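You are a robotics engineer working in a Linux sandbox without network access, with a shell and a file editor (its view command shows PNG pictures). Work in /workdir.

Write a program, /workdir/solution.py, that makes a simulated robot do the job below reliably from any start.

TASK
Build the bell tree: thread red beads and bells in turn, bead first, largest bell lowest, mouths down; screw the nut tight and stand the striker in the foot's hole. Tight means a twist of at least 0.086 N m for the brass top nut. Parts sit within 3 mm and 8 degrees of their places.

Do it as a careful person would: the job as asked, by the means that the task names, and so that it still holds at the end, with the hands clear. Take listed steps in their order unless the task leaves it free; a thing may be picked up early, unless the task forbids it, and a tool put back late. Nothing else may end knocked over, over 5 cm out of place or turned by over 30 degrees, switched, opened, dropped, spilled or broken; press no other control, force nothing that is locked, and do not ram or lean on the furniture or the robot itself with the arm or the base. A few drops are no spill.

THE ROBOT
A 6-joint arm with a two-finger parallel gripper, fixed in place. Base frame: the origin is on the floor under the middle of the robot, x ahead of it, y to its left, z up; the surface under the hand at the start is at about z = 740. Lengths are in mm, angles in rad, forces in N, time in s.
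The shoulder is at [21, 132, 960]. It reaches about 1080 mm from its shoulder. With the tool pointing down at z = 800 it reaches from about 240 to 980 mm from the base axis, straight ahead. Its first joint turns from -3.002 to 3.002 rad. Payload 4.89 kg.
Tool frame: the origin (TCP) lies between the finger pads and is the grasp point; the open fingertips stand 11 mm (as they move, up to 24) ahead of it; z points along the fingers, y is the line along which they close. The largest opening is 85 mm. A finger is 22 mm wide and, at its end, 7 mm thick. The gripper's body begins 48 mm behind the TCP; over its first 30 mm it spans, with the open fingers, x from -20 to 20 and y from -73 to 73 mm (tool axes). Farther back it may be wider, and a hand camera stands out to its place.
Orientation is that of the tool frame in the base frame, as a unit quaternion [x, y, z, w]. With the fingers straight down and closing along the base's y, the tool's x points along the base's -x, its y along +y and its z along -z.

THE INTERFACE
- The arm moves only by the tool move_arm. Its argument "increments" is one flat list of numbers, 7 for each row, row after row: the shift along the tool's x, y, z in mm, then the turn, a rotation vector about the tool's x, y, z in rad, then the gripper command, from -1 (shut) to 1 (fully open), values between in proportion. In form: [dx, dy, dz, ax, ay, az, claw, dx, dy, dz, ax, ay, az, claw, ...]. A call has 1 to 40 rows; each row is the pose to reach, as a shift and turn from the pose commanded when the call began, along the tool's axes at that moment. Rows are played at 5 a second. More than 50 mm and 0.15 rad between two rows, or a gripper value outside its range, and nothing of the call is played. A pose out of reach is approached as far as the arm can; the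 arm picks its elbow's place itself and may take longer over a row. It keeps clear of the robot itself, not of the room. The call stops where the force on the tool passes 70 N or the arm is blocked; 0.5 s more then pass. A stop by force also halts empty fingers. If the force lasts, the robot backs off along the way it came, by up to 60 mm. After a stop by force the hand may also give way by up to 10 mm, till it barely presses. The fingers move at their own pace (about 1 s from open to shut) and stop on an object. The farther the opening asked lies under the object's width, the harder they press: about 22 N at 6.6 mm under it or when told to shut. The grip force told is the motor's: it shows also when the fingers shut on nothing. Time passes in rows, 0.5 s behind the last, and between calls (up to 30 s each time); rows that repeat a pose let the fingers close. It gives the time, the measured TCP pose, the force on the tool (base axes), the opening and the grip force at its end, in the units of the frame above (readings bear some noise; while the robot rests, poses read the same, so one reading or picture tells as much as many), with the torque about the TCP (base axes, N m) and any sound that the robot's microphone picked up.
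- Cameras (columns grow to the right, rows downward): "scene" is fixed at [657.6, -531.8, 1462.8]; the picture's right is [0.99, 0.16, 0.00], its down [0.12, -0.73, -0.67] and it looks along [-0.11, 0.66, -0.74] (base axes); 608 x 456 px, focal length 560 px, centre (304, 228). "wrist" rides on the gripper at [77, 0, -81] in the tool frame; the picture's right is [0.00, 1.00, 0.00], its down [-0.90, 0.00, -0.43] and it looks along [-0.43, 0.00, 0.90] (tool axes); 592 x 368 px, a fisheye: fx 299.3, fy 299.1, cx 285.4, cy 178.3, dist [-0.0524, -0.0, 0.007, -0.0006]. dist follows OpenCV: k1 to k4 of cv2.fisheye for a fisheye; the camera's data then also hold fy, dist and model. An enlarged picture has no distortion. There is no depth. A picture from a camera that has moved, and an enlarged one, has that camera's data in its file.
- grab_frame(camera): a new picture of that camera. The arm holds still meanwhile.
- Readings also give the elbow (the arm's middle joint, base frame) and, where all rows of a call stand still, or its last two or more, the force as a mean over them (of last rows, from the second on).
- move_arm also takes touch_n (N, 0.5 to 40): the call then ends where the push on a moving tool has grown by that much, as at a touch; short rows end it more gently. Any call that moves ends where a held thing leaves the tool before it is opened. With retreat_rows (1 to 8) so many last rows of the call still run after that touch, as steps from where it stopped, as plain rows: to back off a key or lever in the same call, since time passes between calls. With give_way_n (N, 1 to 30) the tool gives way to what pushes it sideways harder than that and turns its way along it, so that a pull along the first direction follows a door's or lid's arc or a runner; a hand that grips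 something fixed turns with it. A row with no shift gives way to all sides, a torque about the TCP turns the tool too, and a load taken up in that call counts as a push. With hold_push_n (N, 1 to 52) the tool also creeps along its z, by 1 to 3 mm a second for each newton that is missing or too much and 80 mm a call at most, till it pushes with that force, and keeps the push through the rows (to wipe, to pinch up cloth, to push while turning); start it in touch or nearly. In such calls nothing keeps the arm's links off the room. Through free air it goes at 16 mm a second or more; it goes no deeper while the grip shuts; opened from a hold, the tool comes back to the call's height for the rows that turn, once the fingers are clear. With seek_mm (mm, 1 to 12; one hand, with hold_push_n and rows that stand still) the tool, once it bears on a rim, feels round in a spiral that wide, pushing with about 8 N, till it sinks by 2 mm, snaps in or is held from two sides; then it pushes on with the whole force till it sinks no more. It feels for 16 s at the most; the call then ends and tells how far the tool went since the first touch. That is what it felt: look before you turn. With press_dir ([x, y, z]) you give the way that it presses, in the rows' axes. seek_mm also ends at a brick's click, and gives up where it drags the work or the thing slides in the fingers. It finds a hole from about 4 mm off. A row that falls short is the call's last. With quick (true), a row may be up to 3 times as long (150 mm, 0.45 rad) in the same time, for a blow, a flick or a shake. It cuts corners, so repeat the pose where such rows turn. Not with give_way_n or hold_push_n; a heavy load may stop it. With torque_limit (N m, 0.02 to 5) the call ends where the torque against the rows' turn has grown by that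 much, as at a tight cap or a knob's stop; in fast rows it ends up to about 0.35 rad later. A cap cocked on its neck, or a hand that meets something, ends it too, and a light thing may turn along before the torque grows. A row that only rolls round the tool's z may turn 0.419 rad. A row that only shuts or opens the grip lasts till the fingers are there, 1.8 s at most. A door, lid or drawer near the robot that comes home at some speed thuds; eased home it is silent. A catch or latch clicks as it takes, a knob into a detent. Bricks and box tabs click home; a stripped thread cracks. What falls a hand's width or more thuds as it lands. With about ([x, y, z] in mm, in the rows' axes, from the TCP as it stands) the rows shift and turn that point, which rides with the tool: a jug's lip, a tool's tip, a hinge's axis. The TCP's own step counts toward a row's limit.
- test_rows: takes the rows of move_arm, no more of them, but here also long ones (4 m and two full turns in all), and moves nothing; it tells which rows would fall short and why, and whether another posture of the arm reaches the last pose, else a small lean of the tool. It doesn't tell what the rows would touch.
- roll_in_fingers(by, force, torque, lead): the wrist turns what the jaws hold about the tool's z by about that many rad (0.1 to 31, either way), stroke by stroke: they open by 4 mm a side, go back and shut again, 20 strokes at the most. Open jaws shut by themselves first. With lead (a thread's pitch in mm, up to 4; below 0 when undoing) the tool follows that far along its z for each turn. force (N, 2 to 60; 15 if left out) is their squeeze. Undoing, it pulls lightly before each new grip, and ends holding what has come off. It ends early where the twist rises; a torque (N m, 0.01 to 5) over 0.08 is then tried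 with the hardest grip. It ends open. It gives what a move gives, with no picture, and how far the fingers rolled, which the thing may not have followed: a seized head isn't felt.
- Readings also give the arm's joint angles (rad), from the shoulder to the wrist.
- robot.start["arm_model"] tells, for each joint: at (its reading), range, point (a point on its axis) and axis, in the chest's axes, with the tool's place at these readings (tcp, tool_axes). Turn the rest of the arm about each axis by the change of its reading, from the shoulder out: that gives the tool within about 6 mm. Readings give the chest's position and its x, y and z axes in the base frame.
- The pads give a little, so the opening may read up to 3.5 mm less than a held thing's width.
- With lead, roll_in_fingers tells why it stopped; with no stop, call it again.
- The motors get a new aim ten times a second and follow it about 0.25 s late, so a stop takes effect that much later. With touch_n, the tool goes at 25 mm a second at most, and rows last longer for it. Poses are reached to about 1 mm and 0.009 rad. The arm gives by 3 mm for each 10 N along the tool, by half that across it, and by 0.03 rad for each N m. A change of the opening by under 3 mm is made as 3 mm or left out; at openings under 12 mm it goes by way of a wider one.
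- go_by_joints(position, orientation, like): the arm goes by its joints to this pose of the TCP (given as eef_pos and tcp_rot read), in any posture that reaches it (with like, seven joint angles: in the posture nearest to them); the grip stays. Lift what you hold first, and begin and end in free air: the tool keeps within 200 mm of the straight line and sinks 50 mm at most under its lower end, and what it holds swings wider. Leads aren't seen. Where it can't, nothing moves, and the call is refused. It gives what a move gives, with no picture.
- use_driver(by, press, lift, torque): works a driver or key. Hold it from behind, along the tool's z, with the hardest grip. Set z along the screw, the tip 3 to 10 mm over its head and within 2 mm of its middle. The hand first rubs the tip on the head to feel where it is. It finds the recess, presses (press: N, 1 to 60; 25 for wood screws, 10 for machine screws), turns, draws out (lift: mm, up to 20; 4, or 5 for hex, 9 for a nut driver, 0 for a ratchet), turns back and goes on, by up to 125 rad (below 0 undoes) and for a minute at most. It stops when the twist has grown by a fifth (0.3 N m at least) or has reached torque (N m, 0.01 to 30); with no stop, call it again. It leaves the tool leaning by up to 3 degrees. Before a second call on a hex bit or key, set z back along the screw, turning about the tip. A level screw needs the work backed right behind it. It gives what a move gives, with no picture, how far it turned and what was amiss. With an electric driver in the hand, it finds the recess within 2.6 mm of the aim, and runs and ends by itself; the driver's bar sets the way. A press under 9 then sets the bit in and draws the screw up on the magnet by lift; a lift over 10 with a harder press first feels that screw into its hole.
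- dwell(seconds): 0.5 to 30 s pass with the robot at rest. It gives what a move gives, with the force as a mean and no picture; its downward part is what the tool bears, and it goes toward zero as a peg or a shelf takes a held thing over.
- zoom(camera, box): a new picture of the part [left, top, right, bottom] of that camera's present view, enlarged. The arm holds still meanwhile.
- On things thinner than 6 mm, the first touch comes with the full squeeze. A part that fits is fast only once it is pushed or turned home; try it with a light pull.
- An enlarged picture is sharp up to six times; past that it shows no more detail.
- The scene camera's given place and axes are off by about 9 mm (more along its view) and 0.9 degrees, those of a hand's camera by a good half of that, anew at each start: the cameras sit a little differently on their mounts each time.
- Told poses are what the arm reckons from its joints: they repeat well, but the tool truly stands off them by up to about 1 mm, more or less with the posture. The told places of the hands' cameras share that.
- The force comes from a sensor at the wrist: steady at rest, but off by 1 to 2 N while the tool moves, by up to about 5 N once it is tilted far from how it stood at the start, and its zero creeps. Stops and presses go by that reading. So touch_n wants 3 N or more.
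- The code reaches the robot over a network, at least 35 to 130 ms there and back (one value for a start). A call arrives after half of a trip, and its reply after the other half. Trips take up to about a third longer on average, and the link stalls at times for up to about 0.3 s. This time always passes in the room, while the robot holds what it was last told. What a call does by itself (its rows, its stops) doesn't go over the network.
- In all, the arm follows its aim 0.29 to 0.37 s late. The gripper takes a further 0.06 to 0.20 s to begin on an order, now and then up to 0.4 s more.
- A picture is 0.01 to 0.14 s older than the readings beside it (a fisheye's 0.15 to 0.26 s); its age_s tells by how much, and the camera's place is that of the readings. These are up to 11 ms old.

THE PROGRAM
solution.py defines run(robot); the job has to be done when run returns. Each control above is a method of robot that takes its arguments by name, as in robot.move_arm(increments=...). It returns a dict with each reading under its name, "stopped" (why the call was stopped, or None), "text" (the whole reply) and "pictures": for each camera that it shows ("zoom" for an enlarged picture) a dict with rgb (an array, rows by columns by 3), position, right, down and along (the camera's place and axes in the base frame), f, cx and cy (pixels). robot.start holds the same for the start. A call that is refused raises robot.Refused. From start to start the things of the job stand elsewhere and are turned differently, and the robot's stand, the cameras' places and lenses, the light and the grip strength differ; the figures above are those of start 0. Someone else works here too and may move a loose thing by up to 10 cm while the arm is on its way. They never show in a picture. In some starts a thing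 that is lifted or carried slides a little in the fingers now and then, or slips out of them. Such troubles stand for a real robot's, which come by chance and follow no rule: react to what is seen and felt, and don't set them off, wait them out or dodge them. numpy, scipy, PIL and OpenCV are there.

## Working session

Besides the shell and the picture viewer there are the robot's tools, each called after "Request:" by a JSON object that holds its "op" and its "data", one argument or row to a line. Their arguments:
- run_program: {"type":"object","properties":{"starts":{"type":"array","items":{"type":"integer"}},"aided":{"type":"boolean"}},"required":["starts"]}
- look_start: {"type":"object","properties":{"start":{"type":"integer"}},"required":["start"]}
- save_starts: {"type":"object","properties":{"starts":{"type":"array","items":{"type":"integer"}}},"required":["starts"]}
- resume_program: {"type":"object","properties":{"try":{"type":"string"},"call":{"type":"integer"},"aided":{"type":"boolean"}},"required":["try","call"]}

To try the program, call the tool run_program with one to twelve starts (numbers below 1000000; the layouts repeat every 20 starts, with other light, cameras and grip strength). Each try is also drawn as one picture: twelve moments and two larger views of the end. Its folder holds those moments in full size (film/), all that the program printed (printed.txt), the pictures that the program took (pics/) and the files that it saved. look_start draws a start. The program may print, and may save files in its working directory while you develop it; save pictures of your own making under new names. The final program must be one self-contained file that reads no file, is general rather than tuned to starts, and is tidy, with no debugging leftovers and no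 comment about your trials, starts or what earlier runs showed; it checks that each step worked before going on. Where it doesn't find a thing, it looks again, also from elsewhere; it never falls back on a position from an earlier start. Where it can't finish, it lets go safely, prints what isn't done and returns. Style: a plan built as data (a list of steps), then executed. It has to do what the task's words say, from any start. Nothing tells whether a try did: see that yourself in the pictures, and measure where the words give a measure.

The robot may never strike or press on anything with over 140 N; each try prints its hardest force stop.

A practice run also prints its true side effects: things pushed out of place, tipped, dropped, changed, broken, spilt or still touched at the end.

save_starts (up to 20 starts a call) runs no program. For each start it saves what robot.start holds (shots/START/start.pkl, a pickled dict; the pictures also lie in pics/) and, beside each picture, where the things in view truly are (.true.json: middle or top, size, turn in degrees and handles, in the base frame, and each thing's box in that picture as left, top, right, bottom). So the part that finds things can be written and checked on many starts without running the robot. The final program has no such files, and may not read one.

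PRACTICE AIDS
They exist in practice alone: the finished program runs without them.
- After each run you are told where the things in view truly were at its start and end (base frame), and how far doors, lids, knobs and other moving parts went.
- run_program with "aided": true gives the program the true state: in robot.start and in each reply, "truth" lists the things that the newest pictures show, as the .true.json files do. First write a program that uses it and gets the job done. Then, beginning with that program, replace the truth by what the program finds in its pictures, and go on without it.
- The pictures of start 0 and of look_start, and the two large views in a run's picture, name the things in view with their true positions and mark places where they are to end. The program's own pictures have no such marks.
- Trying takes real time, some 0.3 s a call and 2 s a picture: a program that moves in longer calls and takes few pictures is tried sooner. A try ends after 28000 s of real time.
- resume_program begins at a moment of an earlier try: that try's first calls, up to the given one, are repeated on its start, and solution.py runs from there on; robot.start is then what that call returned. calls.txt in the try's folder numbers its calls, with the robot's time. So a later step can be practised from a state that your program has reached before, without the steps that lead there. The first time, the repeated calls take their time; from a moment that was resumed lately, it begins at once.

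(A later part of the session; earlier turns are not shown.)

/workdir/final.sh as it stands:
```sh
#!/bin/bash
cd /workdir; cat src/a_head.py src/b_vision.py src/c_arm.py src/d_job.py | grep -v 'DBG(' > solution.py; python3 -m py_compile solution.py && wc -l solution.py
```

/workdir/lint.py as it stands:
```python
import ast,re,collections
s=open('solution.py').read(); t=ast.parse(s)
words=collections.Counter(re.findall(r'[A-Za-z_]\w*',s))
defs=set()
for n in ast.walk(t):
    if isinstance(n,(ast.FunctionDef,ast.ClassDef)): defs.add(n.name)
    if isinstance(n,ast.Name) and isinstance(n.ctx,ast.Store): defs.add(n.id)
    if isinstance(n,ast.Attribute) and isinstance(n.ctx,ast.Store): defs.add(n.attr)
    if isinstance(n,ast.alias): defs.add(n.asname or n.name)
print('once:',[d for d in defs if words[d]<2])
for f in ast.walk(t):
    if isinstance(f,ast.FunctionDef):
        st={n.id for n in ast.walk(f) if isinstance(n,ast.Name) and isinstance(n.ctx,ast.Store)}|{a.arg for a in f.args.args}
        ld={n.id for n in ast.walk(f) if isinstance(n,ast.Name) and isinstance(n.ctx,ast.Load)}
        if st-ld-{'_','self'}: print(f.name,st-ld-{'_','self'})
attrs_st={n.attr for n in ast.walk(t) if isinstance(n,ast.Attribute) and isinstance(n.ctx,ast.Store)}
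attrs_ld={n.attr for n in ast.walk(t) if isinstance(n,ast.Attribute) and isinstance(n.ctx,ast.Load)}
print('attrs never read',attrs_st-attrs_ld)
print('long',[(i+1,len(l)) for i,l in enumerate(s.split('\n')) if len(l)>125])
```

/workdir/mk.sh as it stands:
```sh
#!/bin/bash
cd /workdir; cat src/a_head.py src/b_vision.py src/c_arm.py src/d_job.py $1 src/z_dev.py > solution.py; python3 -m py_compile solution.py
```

```bash
cd /workdir && grep -v "^      #" runs/039_start94/dbg.txt | cut -c1-160 | grep -v "^track\|TRUE" | head -40; ls runs/036_start93; head -3 runs/036_start93/calls.txt | cut -c1-200; wc -l runs/036_start93/calls.txt; grep -c "^      #" runs/036_start93/dbg.txt;  python3 mkres.py 035_start93 && ./mk.sh src/y_res.py
```

```text
survey [679.1   -3.3  757.38] [('bead', [628.0, -102.0, 757.0], 0.13), ('bead', [630.0, -37.0, 757.0], 0.22), ('bead', [693.0, -104.0, 757.0], 0.2), ('bead', [6
hole [693.77  45.91 765.38] 0.46 50.57
examined striker 4 (array([709.23,  27.6 , 746.77]), array([0.97, 0.25, 0.04]), np.float64(738.9861391498139), 0.3462314329805573)
examined striker 4 (array([709.29,  27.55, 746.9 ]), array([0.97, 0.25, 0.04]), np.float64(739.0785885006386), 0.3824369434833078)
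  pose (np.float64(-3.0278569330897462), 0, np.float64(1.1123933416063494), np.float64(-41.98760665839365))
  width 17.7
setting upright -1.53 [ 1.    0.   -0.04]
  pose (np.float64(2.1), np.float64(0.10000000000000009), np.float64(6.0), np.float64(8.294480331260964))
set down [751.11 304.26 782.36] [719.   345.   757.38] 0.1
  pose (np.float64(0.0), np.float64(0.30000000000000004), np.float64(6.0), np.float64(22.0))
survey [719.   345.   757.38] [('striker', [706.0, 348.0, 742.0], 16.81), ('nut', [640.0, 347.0, 757.0], 1.81)]
  look striker [698.75 344.29 742.38] 16.81
  pose (np.float64(0.0), np.float64(0.30000000000000004), np.float64(6.0), np.float64(22.0))
not there striker 50
survey [698.75 344.29 757.38] [('striker', [712.0, 347.0, 742.0], 18.93), ('broad bell', [628.0, 257.0, 757.0], 0.15), ('little bell', [632.0, 347.0, 757.0], 0.
examined striker 4 (array([722.09, 348.35, 764.01]), array([ 0.53, -0.84,  0.06]), np.float64(756.790603049242), 0.26418590524304364)
  pose (np.float64(-1.1455602910139), np.float64(-0.8), np.float64(6.0), np.float64(17.719502518417656))
  width 17.3
  pose (np.float64(1.5), 0.7130050459809036, np.float64(6.0), np.float64(6.999970674827768))
  held (array([54.51,  0.04, 83.95]), 0.10302721951082823)
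striker bears -1.17
  held (array([54.68,  0.02, 85.34]), 0.11283498177004929)
  ok fed 19.19
striker 30.0 (array([0.1 , 0.63, 0.  ]), 0.017335144092122348)
striker -60.0 (array([-0.73,  0.4 ,  0.  ]), 0.02602763077941374)
calls.pkl
calls.txt
dbg.txt
film
film.png
pics
printed.txt
solution.py
1 0.1 s grab_frame
2 4.9 s move_arm
3 6.0 s dwell
524 runs/036_start93/calls.txt
225
```

```bash
cd /workdir && python3 - <<'EOF'
L=open('runs/036_start93/calls.txt').read().split('\n')
print(len(L)); print(L[295:302]); print(L[-2])
print([l[:90] for l in open('runs/036_start93/dbg.txt') if l.startswith('      #')][:3])
EOF
```

```text
525
['296 427.8 s move_arm', '297 429.5 s move_arm', '298 432.5 s move_arm', '299 433.6 s dwell', '300 434.7 s dwell', '301 437.0 s move_arm', '302 438.1 s dwell']
524 737.0 s move_arm
["      #1 dwell 434.7 [606.6, 0.0, 1024.5] F [0.8, 0.0, 0.3] Mz 0.0 w 84.8 0.1 {'seconds': ", '      #2 move_ 437.0 [647.9, 63.3, 984.5] F [1.5, -0.2, 0.1] Mz 0.01 w 60.0 0.0  \n', "      #3 dwell 438.1 [647.9, 63.3, 984.5] F [1.0, -0.3, 0.2] Mz 0.0 w 60.0 0.0 {'seconds':"]
```

Request:
{"op": "resume_program", "data": {
  "try": "035_start93",
  "call": 299,
  "aided": true
}}

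```text
start 93: the program ran to its end; ended at 652 s after 152 calls; force stops 0; side effects: none; picture: runs/040_start93/film.png
truly, at the start (base frame, mm): bell tree stand middle [650.0, 65.0, 838.0], turned -91.0 degrees; red spacer bead middle [648.0, -75.0, 768.0], turned -90.0 degrees; largest chime bell middle [668.0, 308.0, 768.0], turned -84.0 degrees; red spacer bead middle [648.0, -140.0, 768.0], turned -90.0 degrees; large chime bell middle [766.0, 229.0, 768.0], turned -84.0 degrees; red spacer bead middle [648.0, -205.0, 768.0], turned -90.0 degrees; broad chime bell middle [591.0, 209.0, 768.0], turned -84.0 degrees; red spacer bead middle [583.0, -75.0, 768.0], turned -90.0 degrees; narrow chime bell middle [756.0, 318.0, 768.0], turned -84.0 degrees; red spacer bead middle [583.0, -140.0, 768.0], turned -90.0 degrees; little chime bell middle [581.0, 298.0, 768.0], turned -84.0 degrees; red spacer bead middle [583.0, -205.0, 768.0], turned -90.0 degrees; smallest chime bell middle [678.0, 219.0, 768.0], turned -84.0 degrees; wooden striker middle [716.0, -185.0, 791.0], turned -90.0 degrees; brass top nut middle [716.0, -95.0, 767.0], turned -90.0 degrees; bell board middle [673.0, 263.0, 749.0], turned -84.0 degrees
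truly, at the end (base frame, mm): bell tree stand middle [650.0, 65.0, 838.0], turned -91.0 degrees; red spacer bead middle [648.0, -75.0, 768.0], turned -90.0 degrees; largest chime bell middle [650.0, 65.0, 776.0], turned -91.0 degrees; red spacer bead middle [648.0, -140.0, 768.0], turned -90.0 degrees; large chime bell middle [651.0, 65.0, 790.0], turned -83.0 degrees; red spacer bead middle [648.0, -205.0, 768.0], turned -90.0 degrees; broad chime bell middle [591.0, 209.0, 768.0], turned -84.0 degrees; red spacer bead middle [583.0, -75.0, 768.0], turned -90.0 degrees; narrow chime bell middle [756.0, 318.0, 768.0], turned -84.0 degrees; red spacer bead middle [583.0, -140.0, 768.0], turned -90.0 degrees; little chime bell middle [581.0, 298.0, 768.0], turned -84.0 degrees; red spacer bead middle [583.0, -205.0, 768.0], turned -90.0 degrees; smallest chime bell middle [678.0, 219.0, 768.0], turned -84.0 degrees; wooden striker middle [650.0, 13.0, 794.0], turned 137.0 degrees; brass top nut middle [716.0, -95.0, 767.0], turned -90.0 degrees; bead board middle [648.0, -140.0, 752.0], turned -90.0 degrees
While trying to stand the striker in the foot's hole: the fingers met something.
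While trying to stand the striker in the foot's hole: the fingers met something.
True
```

```bash
cd /workdir && ./mk.sh && rm -rf src_v55 && mkdir src_v55 && cp src/[a-d]_*.py src_v55/
```

```text
(no output)
```

Request:
{"op": "run_program", "data": {
  "starts": [124,125,126,127,128,129,130,131]
}}

```text
start 124: the program ran to its end; ended at 869 s after 554 calls; force stops 0; side effects: none; picture: runs/041_start124/film.png
truly, at the start (base frame, mm): bell tree stand middle [636.0, 113.0, 838.0], turned -84.0 degrees; red spacer bead middle [603.0, -33.0, 768.0], turned -95.0 degrees; largest chime bell middle [593.0, 349.0, 768.0], turned -94.0 degrees; red spacer bead middle [597.0, -98.0, 768.0], turned -95.0 degrees; large chime bell middle [676.0, 254.0, 768.0], turned -94.0 degrees; red spacer bead middle [592.0, -162.0, 768.0], turned -95.0 degrees; broad chime bell middle [500.0, 264.0, 768.0], turned -94.0 degrees; red spacer bead middle [538.0, -27.0, 768.0], turned -95.0 degrees; narrow chime bell middle [681.0, 343.0, 768.0], turned -94.0 degrees; red spacer bead middle [532.0, -92.0, 768.0], turned -95.0 degrees; little chime bell middle [505.0, 354.0, 768.0], turned -94.0 degrees; red spacer bead middle [527.0, -157.0, 768.0], turned -95.0 degrees; smallest chime bell middle [588.0, 259.0, 768.0], turned -94.0 degrees; wooden striker middle [661.0, -148.0, 791.0], turned -95.0 degrees; brass top nut middle [669.0, -58.0, 767.0], turned -95.0 degrees; yellow baby t-shirt middle [386.0, -557.0, 772.0], its own corners (two of the hem, then the upper outer ends) [[350.0, -502.0, 742.0], [365.0, -541.0, 742.0], [337.0, -636.0, 744.0], [478.0, -521.0, 741.0]], the middle of its top edge [431.0, -637.0, 749.0], 25% lying open
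truly, at the end (base frame, mm): bell tree stand middle [635.0, 112.0, 838.0], turned -84.0 degrees; largest chime bell middle [635.0, 112.0, 783.0], turned -88.0 degrees; large chime bell middle [636.0, 112.0, 810.0], turned -90.0 degrees; broad chime bell middle [635.0, 112.0, 837.0], turned -91.0 degrees; narrow chime bell middle [636.0, 113.0, 864.0], turned -90.0 degrees; little chime bell middle [635.0, 113.0, 891.0], turned -95.0 degrees; smallest chime bell middle [635.0, 113.0, 917.0], turned 152.0 degrees; wooden striker middle [641.0, 62.0, 794.0], turned -10.0 degrees; brass top nut middle [635.0, 112.0, 936.0], turned -136.0 degrees; bead board middle [597.0, -99.0, 752.0], turned -95.0 degrees; bell board middle [591.0, 304.0, 749.0], turned -94.0 degrees
While trying to thread the narrow bell: the narrow bell slipped out of the fingers.
While trying to thread the smallest bell: the smallest bell slipped out of the fingers.
While trying to thread the smallest bell: the smallest bell slipped out of the fingers.
The bell tree is built.

start 125: the program ran to its end; ended at 784 s after 490 calls; force stops 0; side effects: none; picture: runs/041_start125/film.png
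truly, at the start (base frame, mm): bell tree stand middle [420.0, 654.0, 838.0], turned -36.0 degrees; red spacer bead middle [511.0, 547.0, 768.0], turned -45.0 degrees; largest chime bell middle [244.0, 814.0, 768.0], turned -43.0 degrees; red spacer bead middle [557.0, 501.0, 768.0], turned -45.0 degrees; large chime bell middle [370.0, 817.0, 768.0], turned -43.0 degrees; red spacer bead middle [603.0, 455.0, 768.0], turned -45.0 degrees; broad chime bell middle [250.0, 689.0, 768.0], turned -43.0 degrees; red spacer bead middle [465.0, 501.0, 768.0], turned -45.0 degrees; narrow chime bell middle [304.0, 879.0, 768.0], turned -43.0 degrees; red spacer bead middle [511.0, 455.0, 768.0], turned -45.0 degrees; little chime bell middle [184.0, 750.0, 768.0], turned -43.0 degrees; red spacer bead middle [557.0, 409.0, 768.0], turned -45.0 degrees; smallest chime bell middle [310.0, 753.0, 768.0], turned -43.0 degrees; wooden striker middle [637.0, 517.0, 791.0], turned -45.0 degrees; brass top nut middle [573.0, 581.0, 767.0], turned -45.0 degrees
truly, at the end (base frame, mm): bell tree stand middle [420.0, 653.0, 838.0], turned -36.0 degrees; largest chime bell middle [420.0, 653.0, 783.0], turned -41.0 degrees; large chime bell middle [420.0, 654.0, 810.0], turned -42.0 degrees; broad chime bell middle [420.0, 653.0, 837.0], turned -43.0 degrees; narrow chime bell middle [420.0, 653.0, 864.0], turned -44.0 degrees; little chime bell middle [419.0, 654.0, 891.0], turned -45.0 degrees; smallest chime bell middle [419.0, 653.0, 917.0], turned -45.0 degrees; wooden striker middle [460.0, 624.0, 794.0], turned 40.0 degrees; brass top nut middle [420.0, 653.0, 936.0], turned -83.0 degrees; bead board middle [557.0, 501.0, 752.0], turned -45.0 degrees; bell board middle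 [277.0, 784.0, 749.0], turned -43.0 degrees
The bell tree is built.

start 126: the program ran to its end; ended at 730 s after 454 calls; force stops 0; side effects: none; picture: runs/041_start126/film.png
truly, at the start (base frame, mm): bell tree stand middle [704.0, 58.0, 838.0], turned -85.0 degrees; red spacer bead middle [691.0, -79.0, 768.0], turned -89.0 degrees; largest chime bell middle [720.0, 299.0, 768.0], turned -85.0 degrees; red spacer bead middle [692.0, -144.0, 768.0], turned -89.0 degrees; large chime bell middle [815.0, 217.0, 768.0], turned -85.0 degrees; red spacer bead middle [693.0, -209.0, 768.0], turned -89.0 degrees; broad chime bell middle [640.0, 202.0, 768.0], turned -85.0 degrees; red spacer bead middle [626.0, -80.0, 768.0], turned -89.0 degrees; narrow chime bell middle [808.0, 307.0, 768.0], turned -85.0 degrees; red spacer bead middle [627.0, -145.0, 768.0], turned -89.0 degrees; little chime bell middle [632.0, 292.0, 768.0], turned -85.0 degrees; red spacer bead middle [628.0, -210.0, 768.0], turned -89.0 degrees; smallest chime bell middle [727.0, 210.0, 768.0], turned -85.0 degrees; wooden striker middle [761.0, -188.0, 791.0], turned -89.0 degrees; brass top nut middle [759.0, -98.0, 767.0], turned -89.0 degrees; bead board middle [692.0, -144.0, 752.0], turned -89.0 degrees
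truly, at the end (base frame, mm): bell tree stand middle [704.0, 58.0, 838.0], turned -85.0 degrees; largest chime bell middle [705.0, 57.0, 783.0], turned -87.0 degrees; large chime bell middle [705.0, 58.0, 810.0], turned -88.0 degrees; broad chime bell middle [704.0, 58.0, 837.0], turned -88.0 degrees; narrow chime bell middle [705.0, 58.0, 864.0], turned -88.0 degrees; little chime bell middle [705.0, 58.0, 891.0], turned -89.0 degrees; smallest chime bell middle [704.0, 58.0, 917.0], turned -90.0 degrees; wooden striker middle [708.0, 8.0, 794.0], turned 2.0 degrees; brass top nut middle [704.0, 58.0, 936.0], turned -138.0 degrees; bead board middle [692.0, -144.0, 752.0], turned -89.0 degrees; bell board middle [724.0, 254.0, 749.0], turned -85.0 degrees
The bell tree is built.

start 127: the program ran to its end; ended at 695 s after 452 calls; force stops 0; side effects: none; picture: runs/041_start127/film.png
truly, at the start (base frame, mm): bell tree stand middle [615.0, -39.0, 838.0], turned -79.0 degrees; red spacer bead middle [607.0, -183.0, 768.0], turned -95.0 degrees; largest chime bell middle [601.0, 201.0, 768.0], turned -93.0 degrees; red spacer bead middle [601.0, -247.0, 768.0], turned -95.0 degrees; large chime bell middle [684.0, 107.0, 768.0], turned -93.0 degrees; red spacer bead middle [594.0, -312.0, 768.0], turned -95.0 degrees; broad chime bell middle [508.0, 116.0, 768.0], turned -93.0 degrees; red spacer bead middle [542.0, -177.0, 768.0], turned -95.0 degrees; narrow chime bell middle [688.0, 197.0, 768.0], turned -93.0 degrees; red spacer bead middle [536.0, -241.0, 768.0], turned -95.0 degrees; little chime bell middle [513.0, 206.0, 768.0], turned -93.0 degrees; red spacer bead middle [530.0, -306.0, 768.0], turned -95.0 degrees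; smallest chime bell middle [596.0, 111.0, 768.0], turned -93.0 degrees; wooden striker middle [664.0, -299.0, 791.0], turned -95.0 degrees; brass top nut middle [673.0, -209.0, 767.0], turned -95.0 degrees; bell board middle [598.0, 156.0, 749.0], turned -93.0 degrees
truly, at the end (base frame, mm): bell tree stand middle [615.0, -39.0, 838.0], turned -79.0 degrees; largest chime bell middle [615.0, -39.0, 783.0], turned -93.0 degrees; large chime bell middle [615.0, -39.0, 810.0], turned -94.0 degrees; broad chime bell middle [615.0, -39.0, 837.0], turned -94.0 degrees; narrow chime bell middle [614.0, -39.0, 864.0], turned -96.0 degrees; little chime bell middle [614.0, -38.0, 890.0], turned -96.0 degrees; smallest chime bell middle [614.0, -39.0, 917.0], turned -97.0 degrees; wooden striker middle [625.0, -88.0, 794.0], turned 7.0 degrees; brass top nut middle [615.0, -39.0, 936.0], turned -149.0 degrees; bell board middle [598.0, 156.0, 749.0], turned -93.0 degrees; bead board middle [601.0, -247.0, 752.0], turned -95.0 degrees
The bell tree is built.

start 128: the program ran to its end; ended at 775 s after 467 calls; force stops 0; side effects: none; picture: runs/041_start128/film.png
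truly, at the start (base frame, mm): bell tree stand middle [596.0, 9.0, 838.0], turned -92.0 degrees; red spacer bead middle [598.0, -125.0, 768.0], turned -90.0 degrees; largest chime bell middle [590.0, 260.0, 768.0], turned -84.0 degrees; red spacer bead middle [598.0, -190.0, 768.0], turned -90.0 degrees; large chime bell middle [687.0, 180.0, 768.0], turned -84.0 degrees; red spacer bead middle [598.0, -255.0, 768.0], turned -90.0 degrees; broad chime bell middle [512.0, 160.0, 768.0], turned -84.0 degrees; red spacer bead middle [533.0, -125.0, 768.0], turned -90.0 degrees; narrow chime bell middle [677.0, 269.0, 768.0], turned -84.0 degrees; red spacer bead middle [533.0, -190.0, 768.0], turned -90.0 degrees; little chime bell middle [502.0, 250.0, 768.0], turned -84.0 degrees; red spacer bead middle [533.0, -255.0, 768.0], turned -90.0 degrees; smallest chime bell middle [600.0, 170.0, 768.0], turned -84.0 degrees; wooden striker middle [666.0, -235.0, 791.0], turned -90.0 degrees; brass top nut middle [666.0, -145.0, 767.0], turned -90.0 degrees; bead board middle [598.0, -190.0, 752.0], turned -90.0 degrees
truly, at the end (base frame, mm): bell tree stand middle [596.0, 9.0, 838.0], turned -92.0 degrees; largest chime bell middle [596.0, 8.0, 783.0], turned -80.0 degrees; large chime bell middle [596.0, 8.0, 810.0], turned -58.0 degrees; broad chime bell middle [596.0, 8.0, 837.0], turned -82.0 degrees; narrow chime bell middle [596.0, 8.0, 864.0], turned -84.0 degrees; little chime bell middle [596.0, 8.0, 891.0], turned -86.0 degrees; smallest chime bell middle [596.0, 8.0, 917.0], turned -86.0 degrees; wooden striker middle [594.0, -42.0, 794.0], turned -4.0 degrees; brass top nut middle [596.0, 9.0, 936.0], turned -120.0 degrees; bead board middle [598.0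, -190.0, 752.0], turned -90.0 degrees; bell board middle [595.0, 215.0, 749.0], turned -84.0 degrees
The bell tree is built.

start 129: the program ran to its end; ended at 717 s after 455 calls; force stops 0; side effects: none; picture: runs/041_start129/film.png
truly, at the start (base frame, mm): bell tree stand middle [763.0, 4.0, 838.0], turned -83.0 degrees; red spacer bead middle [739.0, -137.0, 768.0], turned -86.0 degrees; largest chime bell middle [740.0, 246.0, 768.0], turned -91.0 degrees; red spacer bead middle [743.0, -202.0, 768.0], turned -86.0 degrees; large chime bell middle [827.0, 155.0, 768.0], turned -91.0 degrees; red spacer bead middle [748.0, -267.0, 768.0], turned -86.0 degrees; broad chime bell middle [651.0, 158.0, 768.0], turned -91.0 degrees; red spacer bead middle [674.0, -141.0, 768.0], turned -86.0 degrees; narrow chime bell middle [828.0, 245.0, 768.0], turned -91.0 degrees; red spacer bead middle [679.0, -206.0, 768.0], turned -86.0 degrees; little chime bell middle [652.0, 248.0, 768.0], turned -91.0 degrees; red spacer bead middle [683.0, -271.0, 768.0], turned -86.0 degrees; smallest chime bell middle [739.0, 156.0, 768.0], turned -91.0 degrees; wooden striker middle [814.0, -242.0, 791.0], turned -86.0 degrees; brass top nut middle [808.0, -152.0, 767.0], turned -86.0 degrees; bead board middle [743.0, -202.0, 752.0], turned -86.0 degrees
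truly, at the end (base frame, mm): bell tree stand middle [763.0, 4.0, 838.0], turned -83.0 degrees; largest chime bell middle [763.0, 5.0, 783.0], turned -93.0 degrees; large chime bell middle [763.0, 5.0, 810.0], turned -94.0 degrees; broad chime bell middle [762.0, 4.0, 837.0], turned -94.0 degrees; narrow chime bell middle [763.0, 4.0, 864.0], turned -94.0 degrees; little chime bell middle [763.0, 4.0, 891.0], turned -95.0 degrees; smallest chime bell middle [763.0, 4.0, 917.0], turned -95.0 degrees; wooden striker middle [769.0, -45.0, 794.0], turned 12.0 degrees; brass top nut middle [763.0, 4.0, 936.0], turned -119.0 degrees; bell board middle [739.0, 201.0, 749.0], turned -91.0 degrees; bead board middle [743.0, -202.0, 752.0], turned -86.0 degrees
The bell tree is built.

start 130: the program ran to its end; ended at 739 s after 455 calls; force stops 0; side effects: none; picture: runs/041_start130/film.png
truly, at the start (base frame, mm): bell tree stand middle [633.0, -38.0, 838.0], turned -89.0 degrees; red spacer bead middle [609.0, -178.0, 768.0], turned -96.0 degrees; largest chime bell middle [616.0, 197.0, 768.0], turned -89.0 degrees; red spacer bead middle [602.0, -243.0, 768.0], turned -96.0 degrees; large chime bell middle [705.0, 108.0, 768.0], turned -89.0 degrees; red spacer bead middle [596.0, -308.0, 768.0], turned -96.0 degrees; broad chime bell middle [529.0, 106.0, 768.0], turned -89.0 degrees; red spacer bead middle [544.0, -172.0, 768.0], turned -96.0 degrees; narrow chime bell middle [704.0, 198.0, 768.0], turned -89.0 degrees; red spacer bead middle [538.0, -237.0, 768.0], turned -96.0 degrees; little chime bell middle [528.0, 196.0, 768.0], turned -89.0 degrees; red spacer bead middle [532.0, -301.0, 768.0], turned -96.0 degrees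; smallest chime bell middle [617.0, 107.0, 768.0], turned -89.0 degrees; wooden striker middle [666.0, -294.0, 791.0], turned -96.0 degrees; brass top nut middle [674.0, -205.0, 767.0], turned -96.0 degrees; bead board middle [602.0, -243.0, 752.0], turned -96.0 degrees
truly, at the end (base frame, mm): bell tree stand middle [633.0, -38.0, 838.0], turned -89.0 degrees; largest chime bell middle [633.0, -37.0, 783.0], turned -88.0 degrees; large chime bell middle [633.0, -37.0, 810.0], turned -89.0 degrees; broad chime bell middle [633.0, -38.0, 837.0], turned -89.0 degrees; narrow chime bell middle [633.0, -37.0, 864.0], turned -90.0 degrees; little chime bell middle [633.0, -37.0, 891.0], turned -92.0 degrees; smallest chime bell middle [633.0, -37.0, 917.0], turned -92.0 degrees; wooden striker middle [634.0, -87.0, 794.0], turned 2.0 degrees; brass top nut middle [633.0, -38.0, 936.0], turned -143.0 degrees; bell board middle [616.0, 152.0, 749.0], turned -89.0 degrees; bead board middle [602.0, -243.0, 752.0], turned -96.0 degrees
The bell tree is built.

start 131: the program ran to its end; ended at 771 s after 466 calls; force stops 0; side effects: none; picture: runs/041_start131/film.png
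truly, at the start (base frame, mm): bell tree stand middle [574.0, 13.0, 838.0], turned -79.0 degrees; red spacer bead middle [595.0, -139.0, 768.0], turned -90.0 degrees; largest chime bell middle [624.0, 253.0, 768.0], turned -87.0 degrees; red spacer bead middle [595.0, -204.0, 768.0], turned -90.0 degrees; large chime bell middle [717.0, 168.0, 768.0], turned -87.0 degrees; red spacer bead middle [596.0, -269.0, 768.0], turned -90.0 degrees; broad chime bell middle [542.0, 158.0, 768.0], turned -87.0 degrees; red spacer bead middle [530.0, -139.0, 768.0], turned -90.0 degrees; narrow chime bell middle [712.0, 258.0, 768.0], turned -87.0 degrees; red spacer bead middle [530.0, -204.0, 768.0], turned -90.0 degrees; little chime bell middle [536.0, 248.0, 768.0], turned -87.0 degrees; red spacer bead middle [531.0, -269.0, 768.0], turned -90.0 degrees; smallest chime bell middle [629.0, 163.0, 768.0], turned -87.0 degrees; wooden striker middle [664.0, -248.0, 791.0], turned -90.0 degrees; brass top nut middle [663.0, -158.0, 767.0], turned -90.0 degrees; bell board middle [627.0, 208.0, 749.0], turned -87.0 degrees
truly, at the end (base frame, mm): bell tree stand middle [574.0, 13.0, 838.0], turned -79.0 degrees; largest chime bell middle [574.0, 13.0, 783.0], turned -87.0 degrees; large chime bell middle [574.0, 14.0, 810.0], turned -87.0 degrees; broad chime bell middle [574.0, 13.0, 837.0], turned -86.0 degrees; narrow chime bell middle [574.0, 13.0, 864.0], turned -87.0 degrees; little chime bell middle [574.0, 13.0, 891.0], turned -88.0 degrees; smallest chime bell middle [574.0, 13.0, 917.0], turned -88.0 degrees; wooden striker middle [584.0, -36.0, 794.0], turned 7.0 degrees; brass top nut middle [574.0, 13.0, 936.0], turned -120.0 degrees; bead board middle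 [595.0, -204.0, 752.0], turned -90.0 degrees; bell board middle [627.0, 208.0, 749.0], turned -87.0 degrees
The bell tree is built.
```

```bash
cd /workdir; for s in 124 125 126 127 128 129 130 131; do echo "== $s"; grep -h "^striker\|CHECK\|TROUBLE" runs/041_start$s/dbg.txt | cut -c1-140; done
```

```text
== 124
TROUBLE the narrow bell slipped out of the fingers
TROUBLE the smallest bell slipped out of the fingers
TROUBLE the smallest bell slipped out of the fingers
striker 30.0 (array([0.17, 0.35, 0.  ]), 0.021833734300671998)
striker -60.0 (array([-0.7 ,  0.22,  0.  ]), 0.02723193716819469)
== 125
striker 30.0 (array([-0.12, -0.25,  0.  ]), 0.020326822871036796)
striker -60.0 (array([-0.58, -0.86,  0.  ]), 0.02535571842985525)
== 126
striker 30.0 (array([-0.24,  0.66,  0.  ]), 0.020070247001212325)
striker -60.0 (array([-1.17,  0.64,  0.  ]), 0.027351788595380233)
== 127
striker 30.0 (array([-0.41,  0.48,  0.  ]), 0.024012805432497564)
striker -60.0 (array([-1.38,  0.59,  0.  ]), 0.03372179117005087)
== 128
striker 30.0 (array([0.02, 0.25, 0.  ]), 0.010511079527876182)
striker -60.0 (array([-0.78,  0.34,  0.  ]), 0.04141521912636972)
== 129
striker 30.0 (array([-0.65,  0.86,  0.  ]), 0.02980991311958256)
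striker -60.0 (array([-1.54,  0.95,  0.  ]), 0.03887938920827294)
== 130
striker 30.0 (array([-0.05,  0.85,  0.  ]), 0.010195277680101464)
striker -60.0 (array([-0.88,  0.99,  0.  ]), 0.031347448260447545)
== 131
striker 30.0 (array([-0.37,  0.54,  0.  ]), 0.02640011590796071)
striker -60.0 (array([-1.06,  0.72,  0.  ]), 0.02915018125302056)
```

View /workdir/runs/041_start124/film.png

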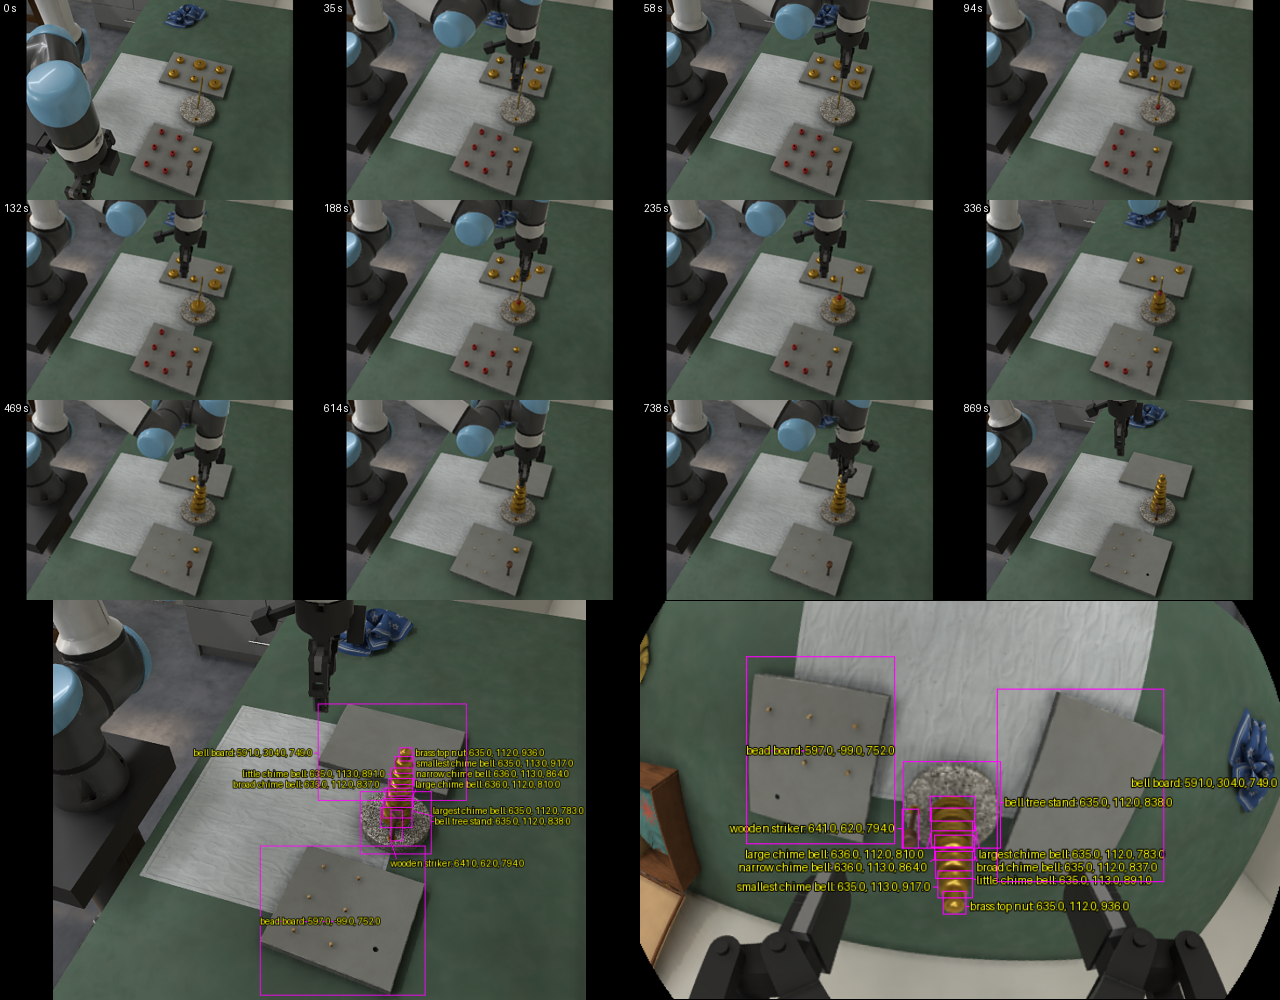

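```bash
cd /workdir && ./final.sh && python3 lint.py && cp solution.py solution_v55.py && grep -n "DBG\|open(\|pickle\|truth\|TODO" solution.py; grep -n "#" solution.py | grep -v "# ---\|# --" | cut -c1-170; md5sum solution.py
```

```text
1412 solution.py
once: []
attrs never read set()
long []
16:LEVEL = np.eye(3)[:2]  # the two horizontal directions
21:TABLE_Z = 740.0  # a first guess; the height is measured at the stand
23:BOARD_MARGIN = 68.0  # a board reaches at most this far beyond the parts on it
27:STACK_PITCH = 26.8  # what a bead and a bell add to the stack
28:HOLE_OFFSET, HOLE_DEPTH = 50.0, 20.0  # the striker's hole in the foot
29:NUT_TORQUE = 0.13  # N m; half as much again as counts as tight
39:    grip_height: float = 0.0  # where a long part is taken
40:    sunk: float = 0.0         # how deep it stands in its board
41:    tolerance: float = 0.42   # the mean error of a fit that leaves no doubt
63:STRIKER_HOLDS = [replace(STRIKER, grip_width=width, grip_height=height)  # by the top of its head, or by its shaft
137:COLOURS = {"red": (-25, 12, 0.36), "wood": (10, 31, 0.2), "brass": (30, 62, 0.42)}  # hue from, to; least saturation
434:PALM = 48.0        # from the TCP back to the gripper's body
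436:WRIST_LINKS = (242.0, 100.0, 127.0)  # from the TCP back to the forearm's end
437:WRIST_OFFSET = 134.0  # the wrist passes this far to the left of the first joint's axis
439:ARM_LINK = 408.0      # about the length of the upper arm, and of the forearm
440:ARM_REACH = (180.0, 790.0)  # from the shoulder to the forearm's end
441:BASE_BERTH = 250.0    # the TCP keeps this far from the first joint's axis
442:LEANS = np.linspace(-1.3, 0.9, 23)  # beyond these, the wrist or the camera comes down on the table
494:        self.held = None  # the part in the fingers, in tool coordinates
549:        # Pointing far to the right, the hand meets the forearm; far to the left, the wrist locks.
611:                # In free air, what is left of the error is made up for in the next moves.
666:STATION = 30.0      # this far beyond the rod, the camera sees both the stand and a held part
667:INSPECTION = -60.0  # from here it sees the stack aslant
668:TRAVEL_LEAN = 0.36  # the most that the hand leans on its way
669:AMPLE_ROOM = 6.0    # between the hand and other things
670:WARILY = {"step": 5, "touch_n": 10}  # how the hand moves where it may meet something
671:SUPPORTS = (BOARD_HEIGHT, 0.0, FOOT_HEIGHT)  # what a part may rest on, as heights over the table
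677:        return 0.25, 0.3, 1.1  # the lean keeps the gripper clear of the tree
691:    else:  # upside down, a part is taken across its rim
693:    margin = 2.2 if part.kind.grip_width > 10 else 0.0  # for a thin shaft, the tips go right down
703:    if part.kind in BELLS and tilt > 1.7:  # too steep to tip upright: better on its crown than rolling on its rim
719:        self.foot = None         # where the rod stands on the foot
720:        self.facing = 0.0        # the direction from the robot to the stand
721:        self.marks = None        # the foot's speckles, and where the rod stood among them
722:        self.parts = []          # the loose parts as last seen
723:        self.board_spots = []    # wherever a loose part has been seen, there may be a board
724:        self.stack = []          # what is on the rod, from the bottom up
725:        self.taken = None        # the part that was taken last, as it lay
726:        self.origin = None       # the pose at which it was taken
727:        self.mishaps = []        # where, and at which yaw, the empty hand has got into trouble
728:        self.vacant = []         # level spots from which bells have been taken
729:        self.hole = None         # from the rod to the striker's hole
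730:        self.attempt = 0         # how often the present step has been tried before
731:        self.nut_rise = np.inf   # how far over its seat the nut was last seen
794:            bulky = radii > 20  # the fingers may come close to the ground
854:        # One finger's end touches the rod's tip: that ties the camera's heights to the fingertips.
980:        axis = part.axis if part.tumbled or kind is STRIKER else UP  # the striker may lean in its board
991:        centre = bearing(part.middle) - 0.25  # the middle of the last joint's range
1020:        if part.tumbled and part.kind is BEAD:  # its ends are alike
1033:        if part.tumbled:  # it has just been examined, and from low down it would run together with its neighbours
1090:            # A bead that has fallen on the foot goes first, before the tree grows over it.
1137:            rightward = hanging.axis @ heading(self.facing - 1.4)  # a lying part is best reached when it points this way
1148:            # Straightening the hand lifts the fingertips' corners off the board, so that the bell can sink further.
1176:        if part and abs(part.base[2] - guess.base[2]) < 1 + 18 / guess.kind.radius:  # no more than one picture can tell
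1280:            # The nut is on the rod but not home: a turn back lets it find the thread anew.
1337:            if lean < 0.5 and self.track_stand()[1] > 3:  # at a greater lean, the foot is seen too flat to be measured
1344:            # It bears on the foot, which shows how far it has slid in the fingers.
1387:    troubles = Trouble, job.robot.Refused, ValueError, cv2.error  # the last two come from pictures that fit no model
a75ae3ca89947398c09be7668240c0a4  solution.py
```

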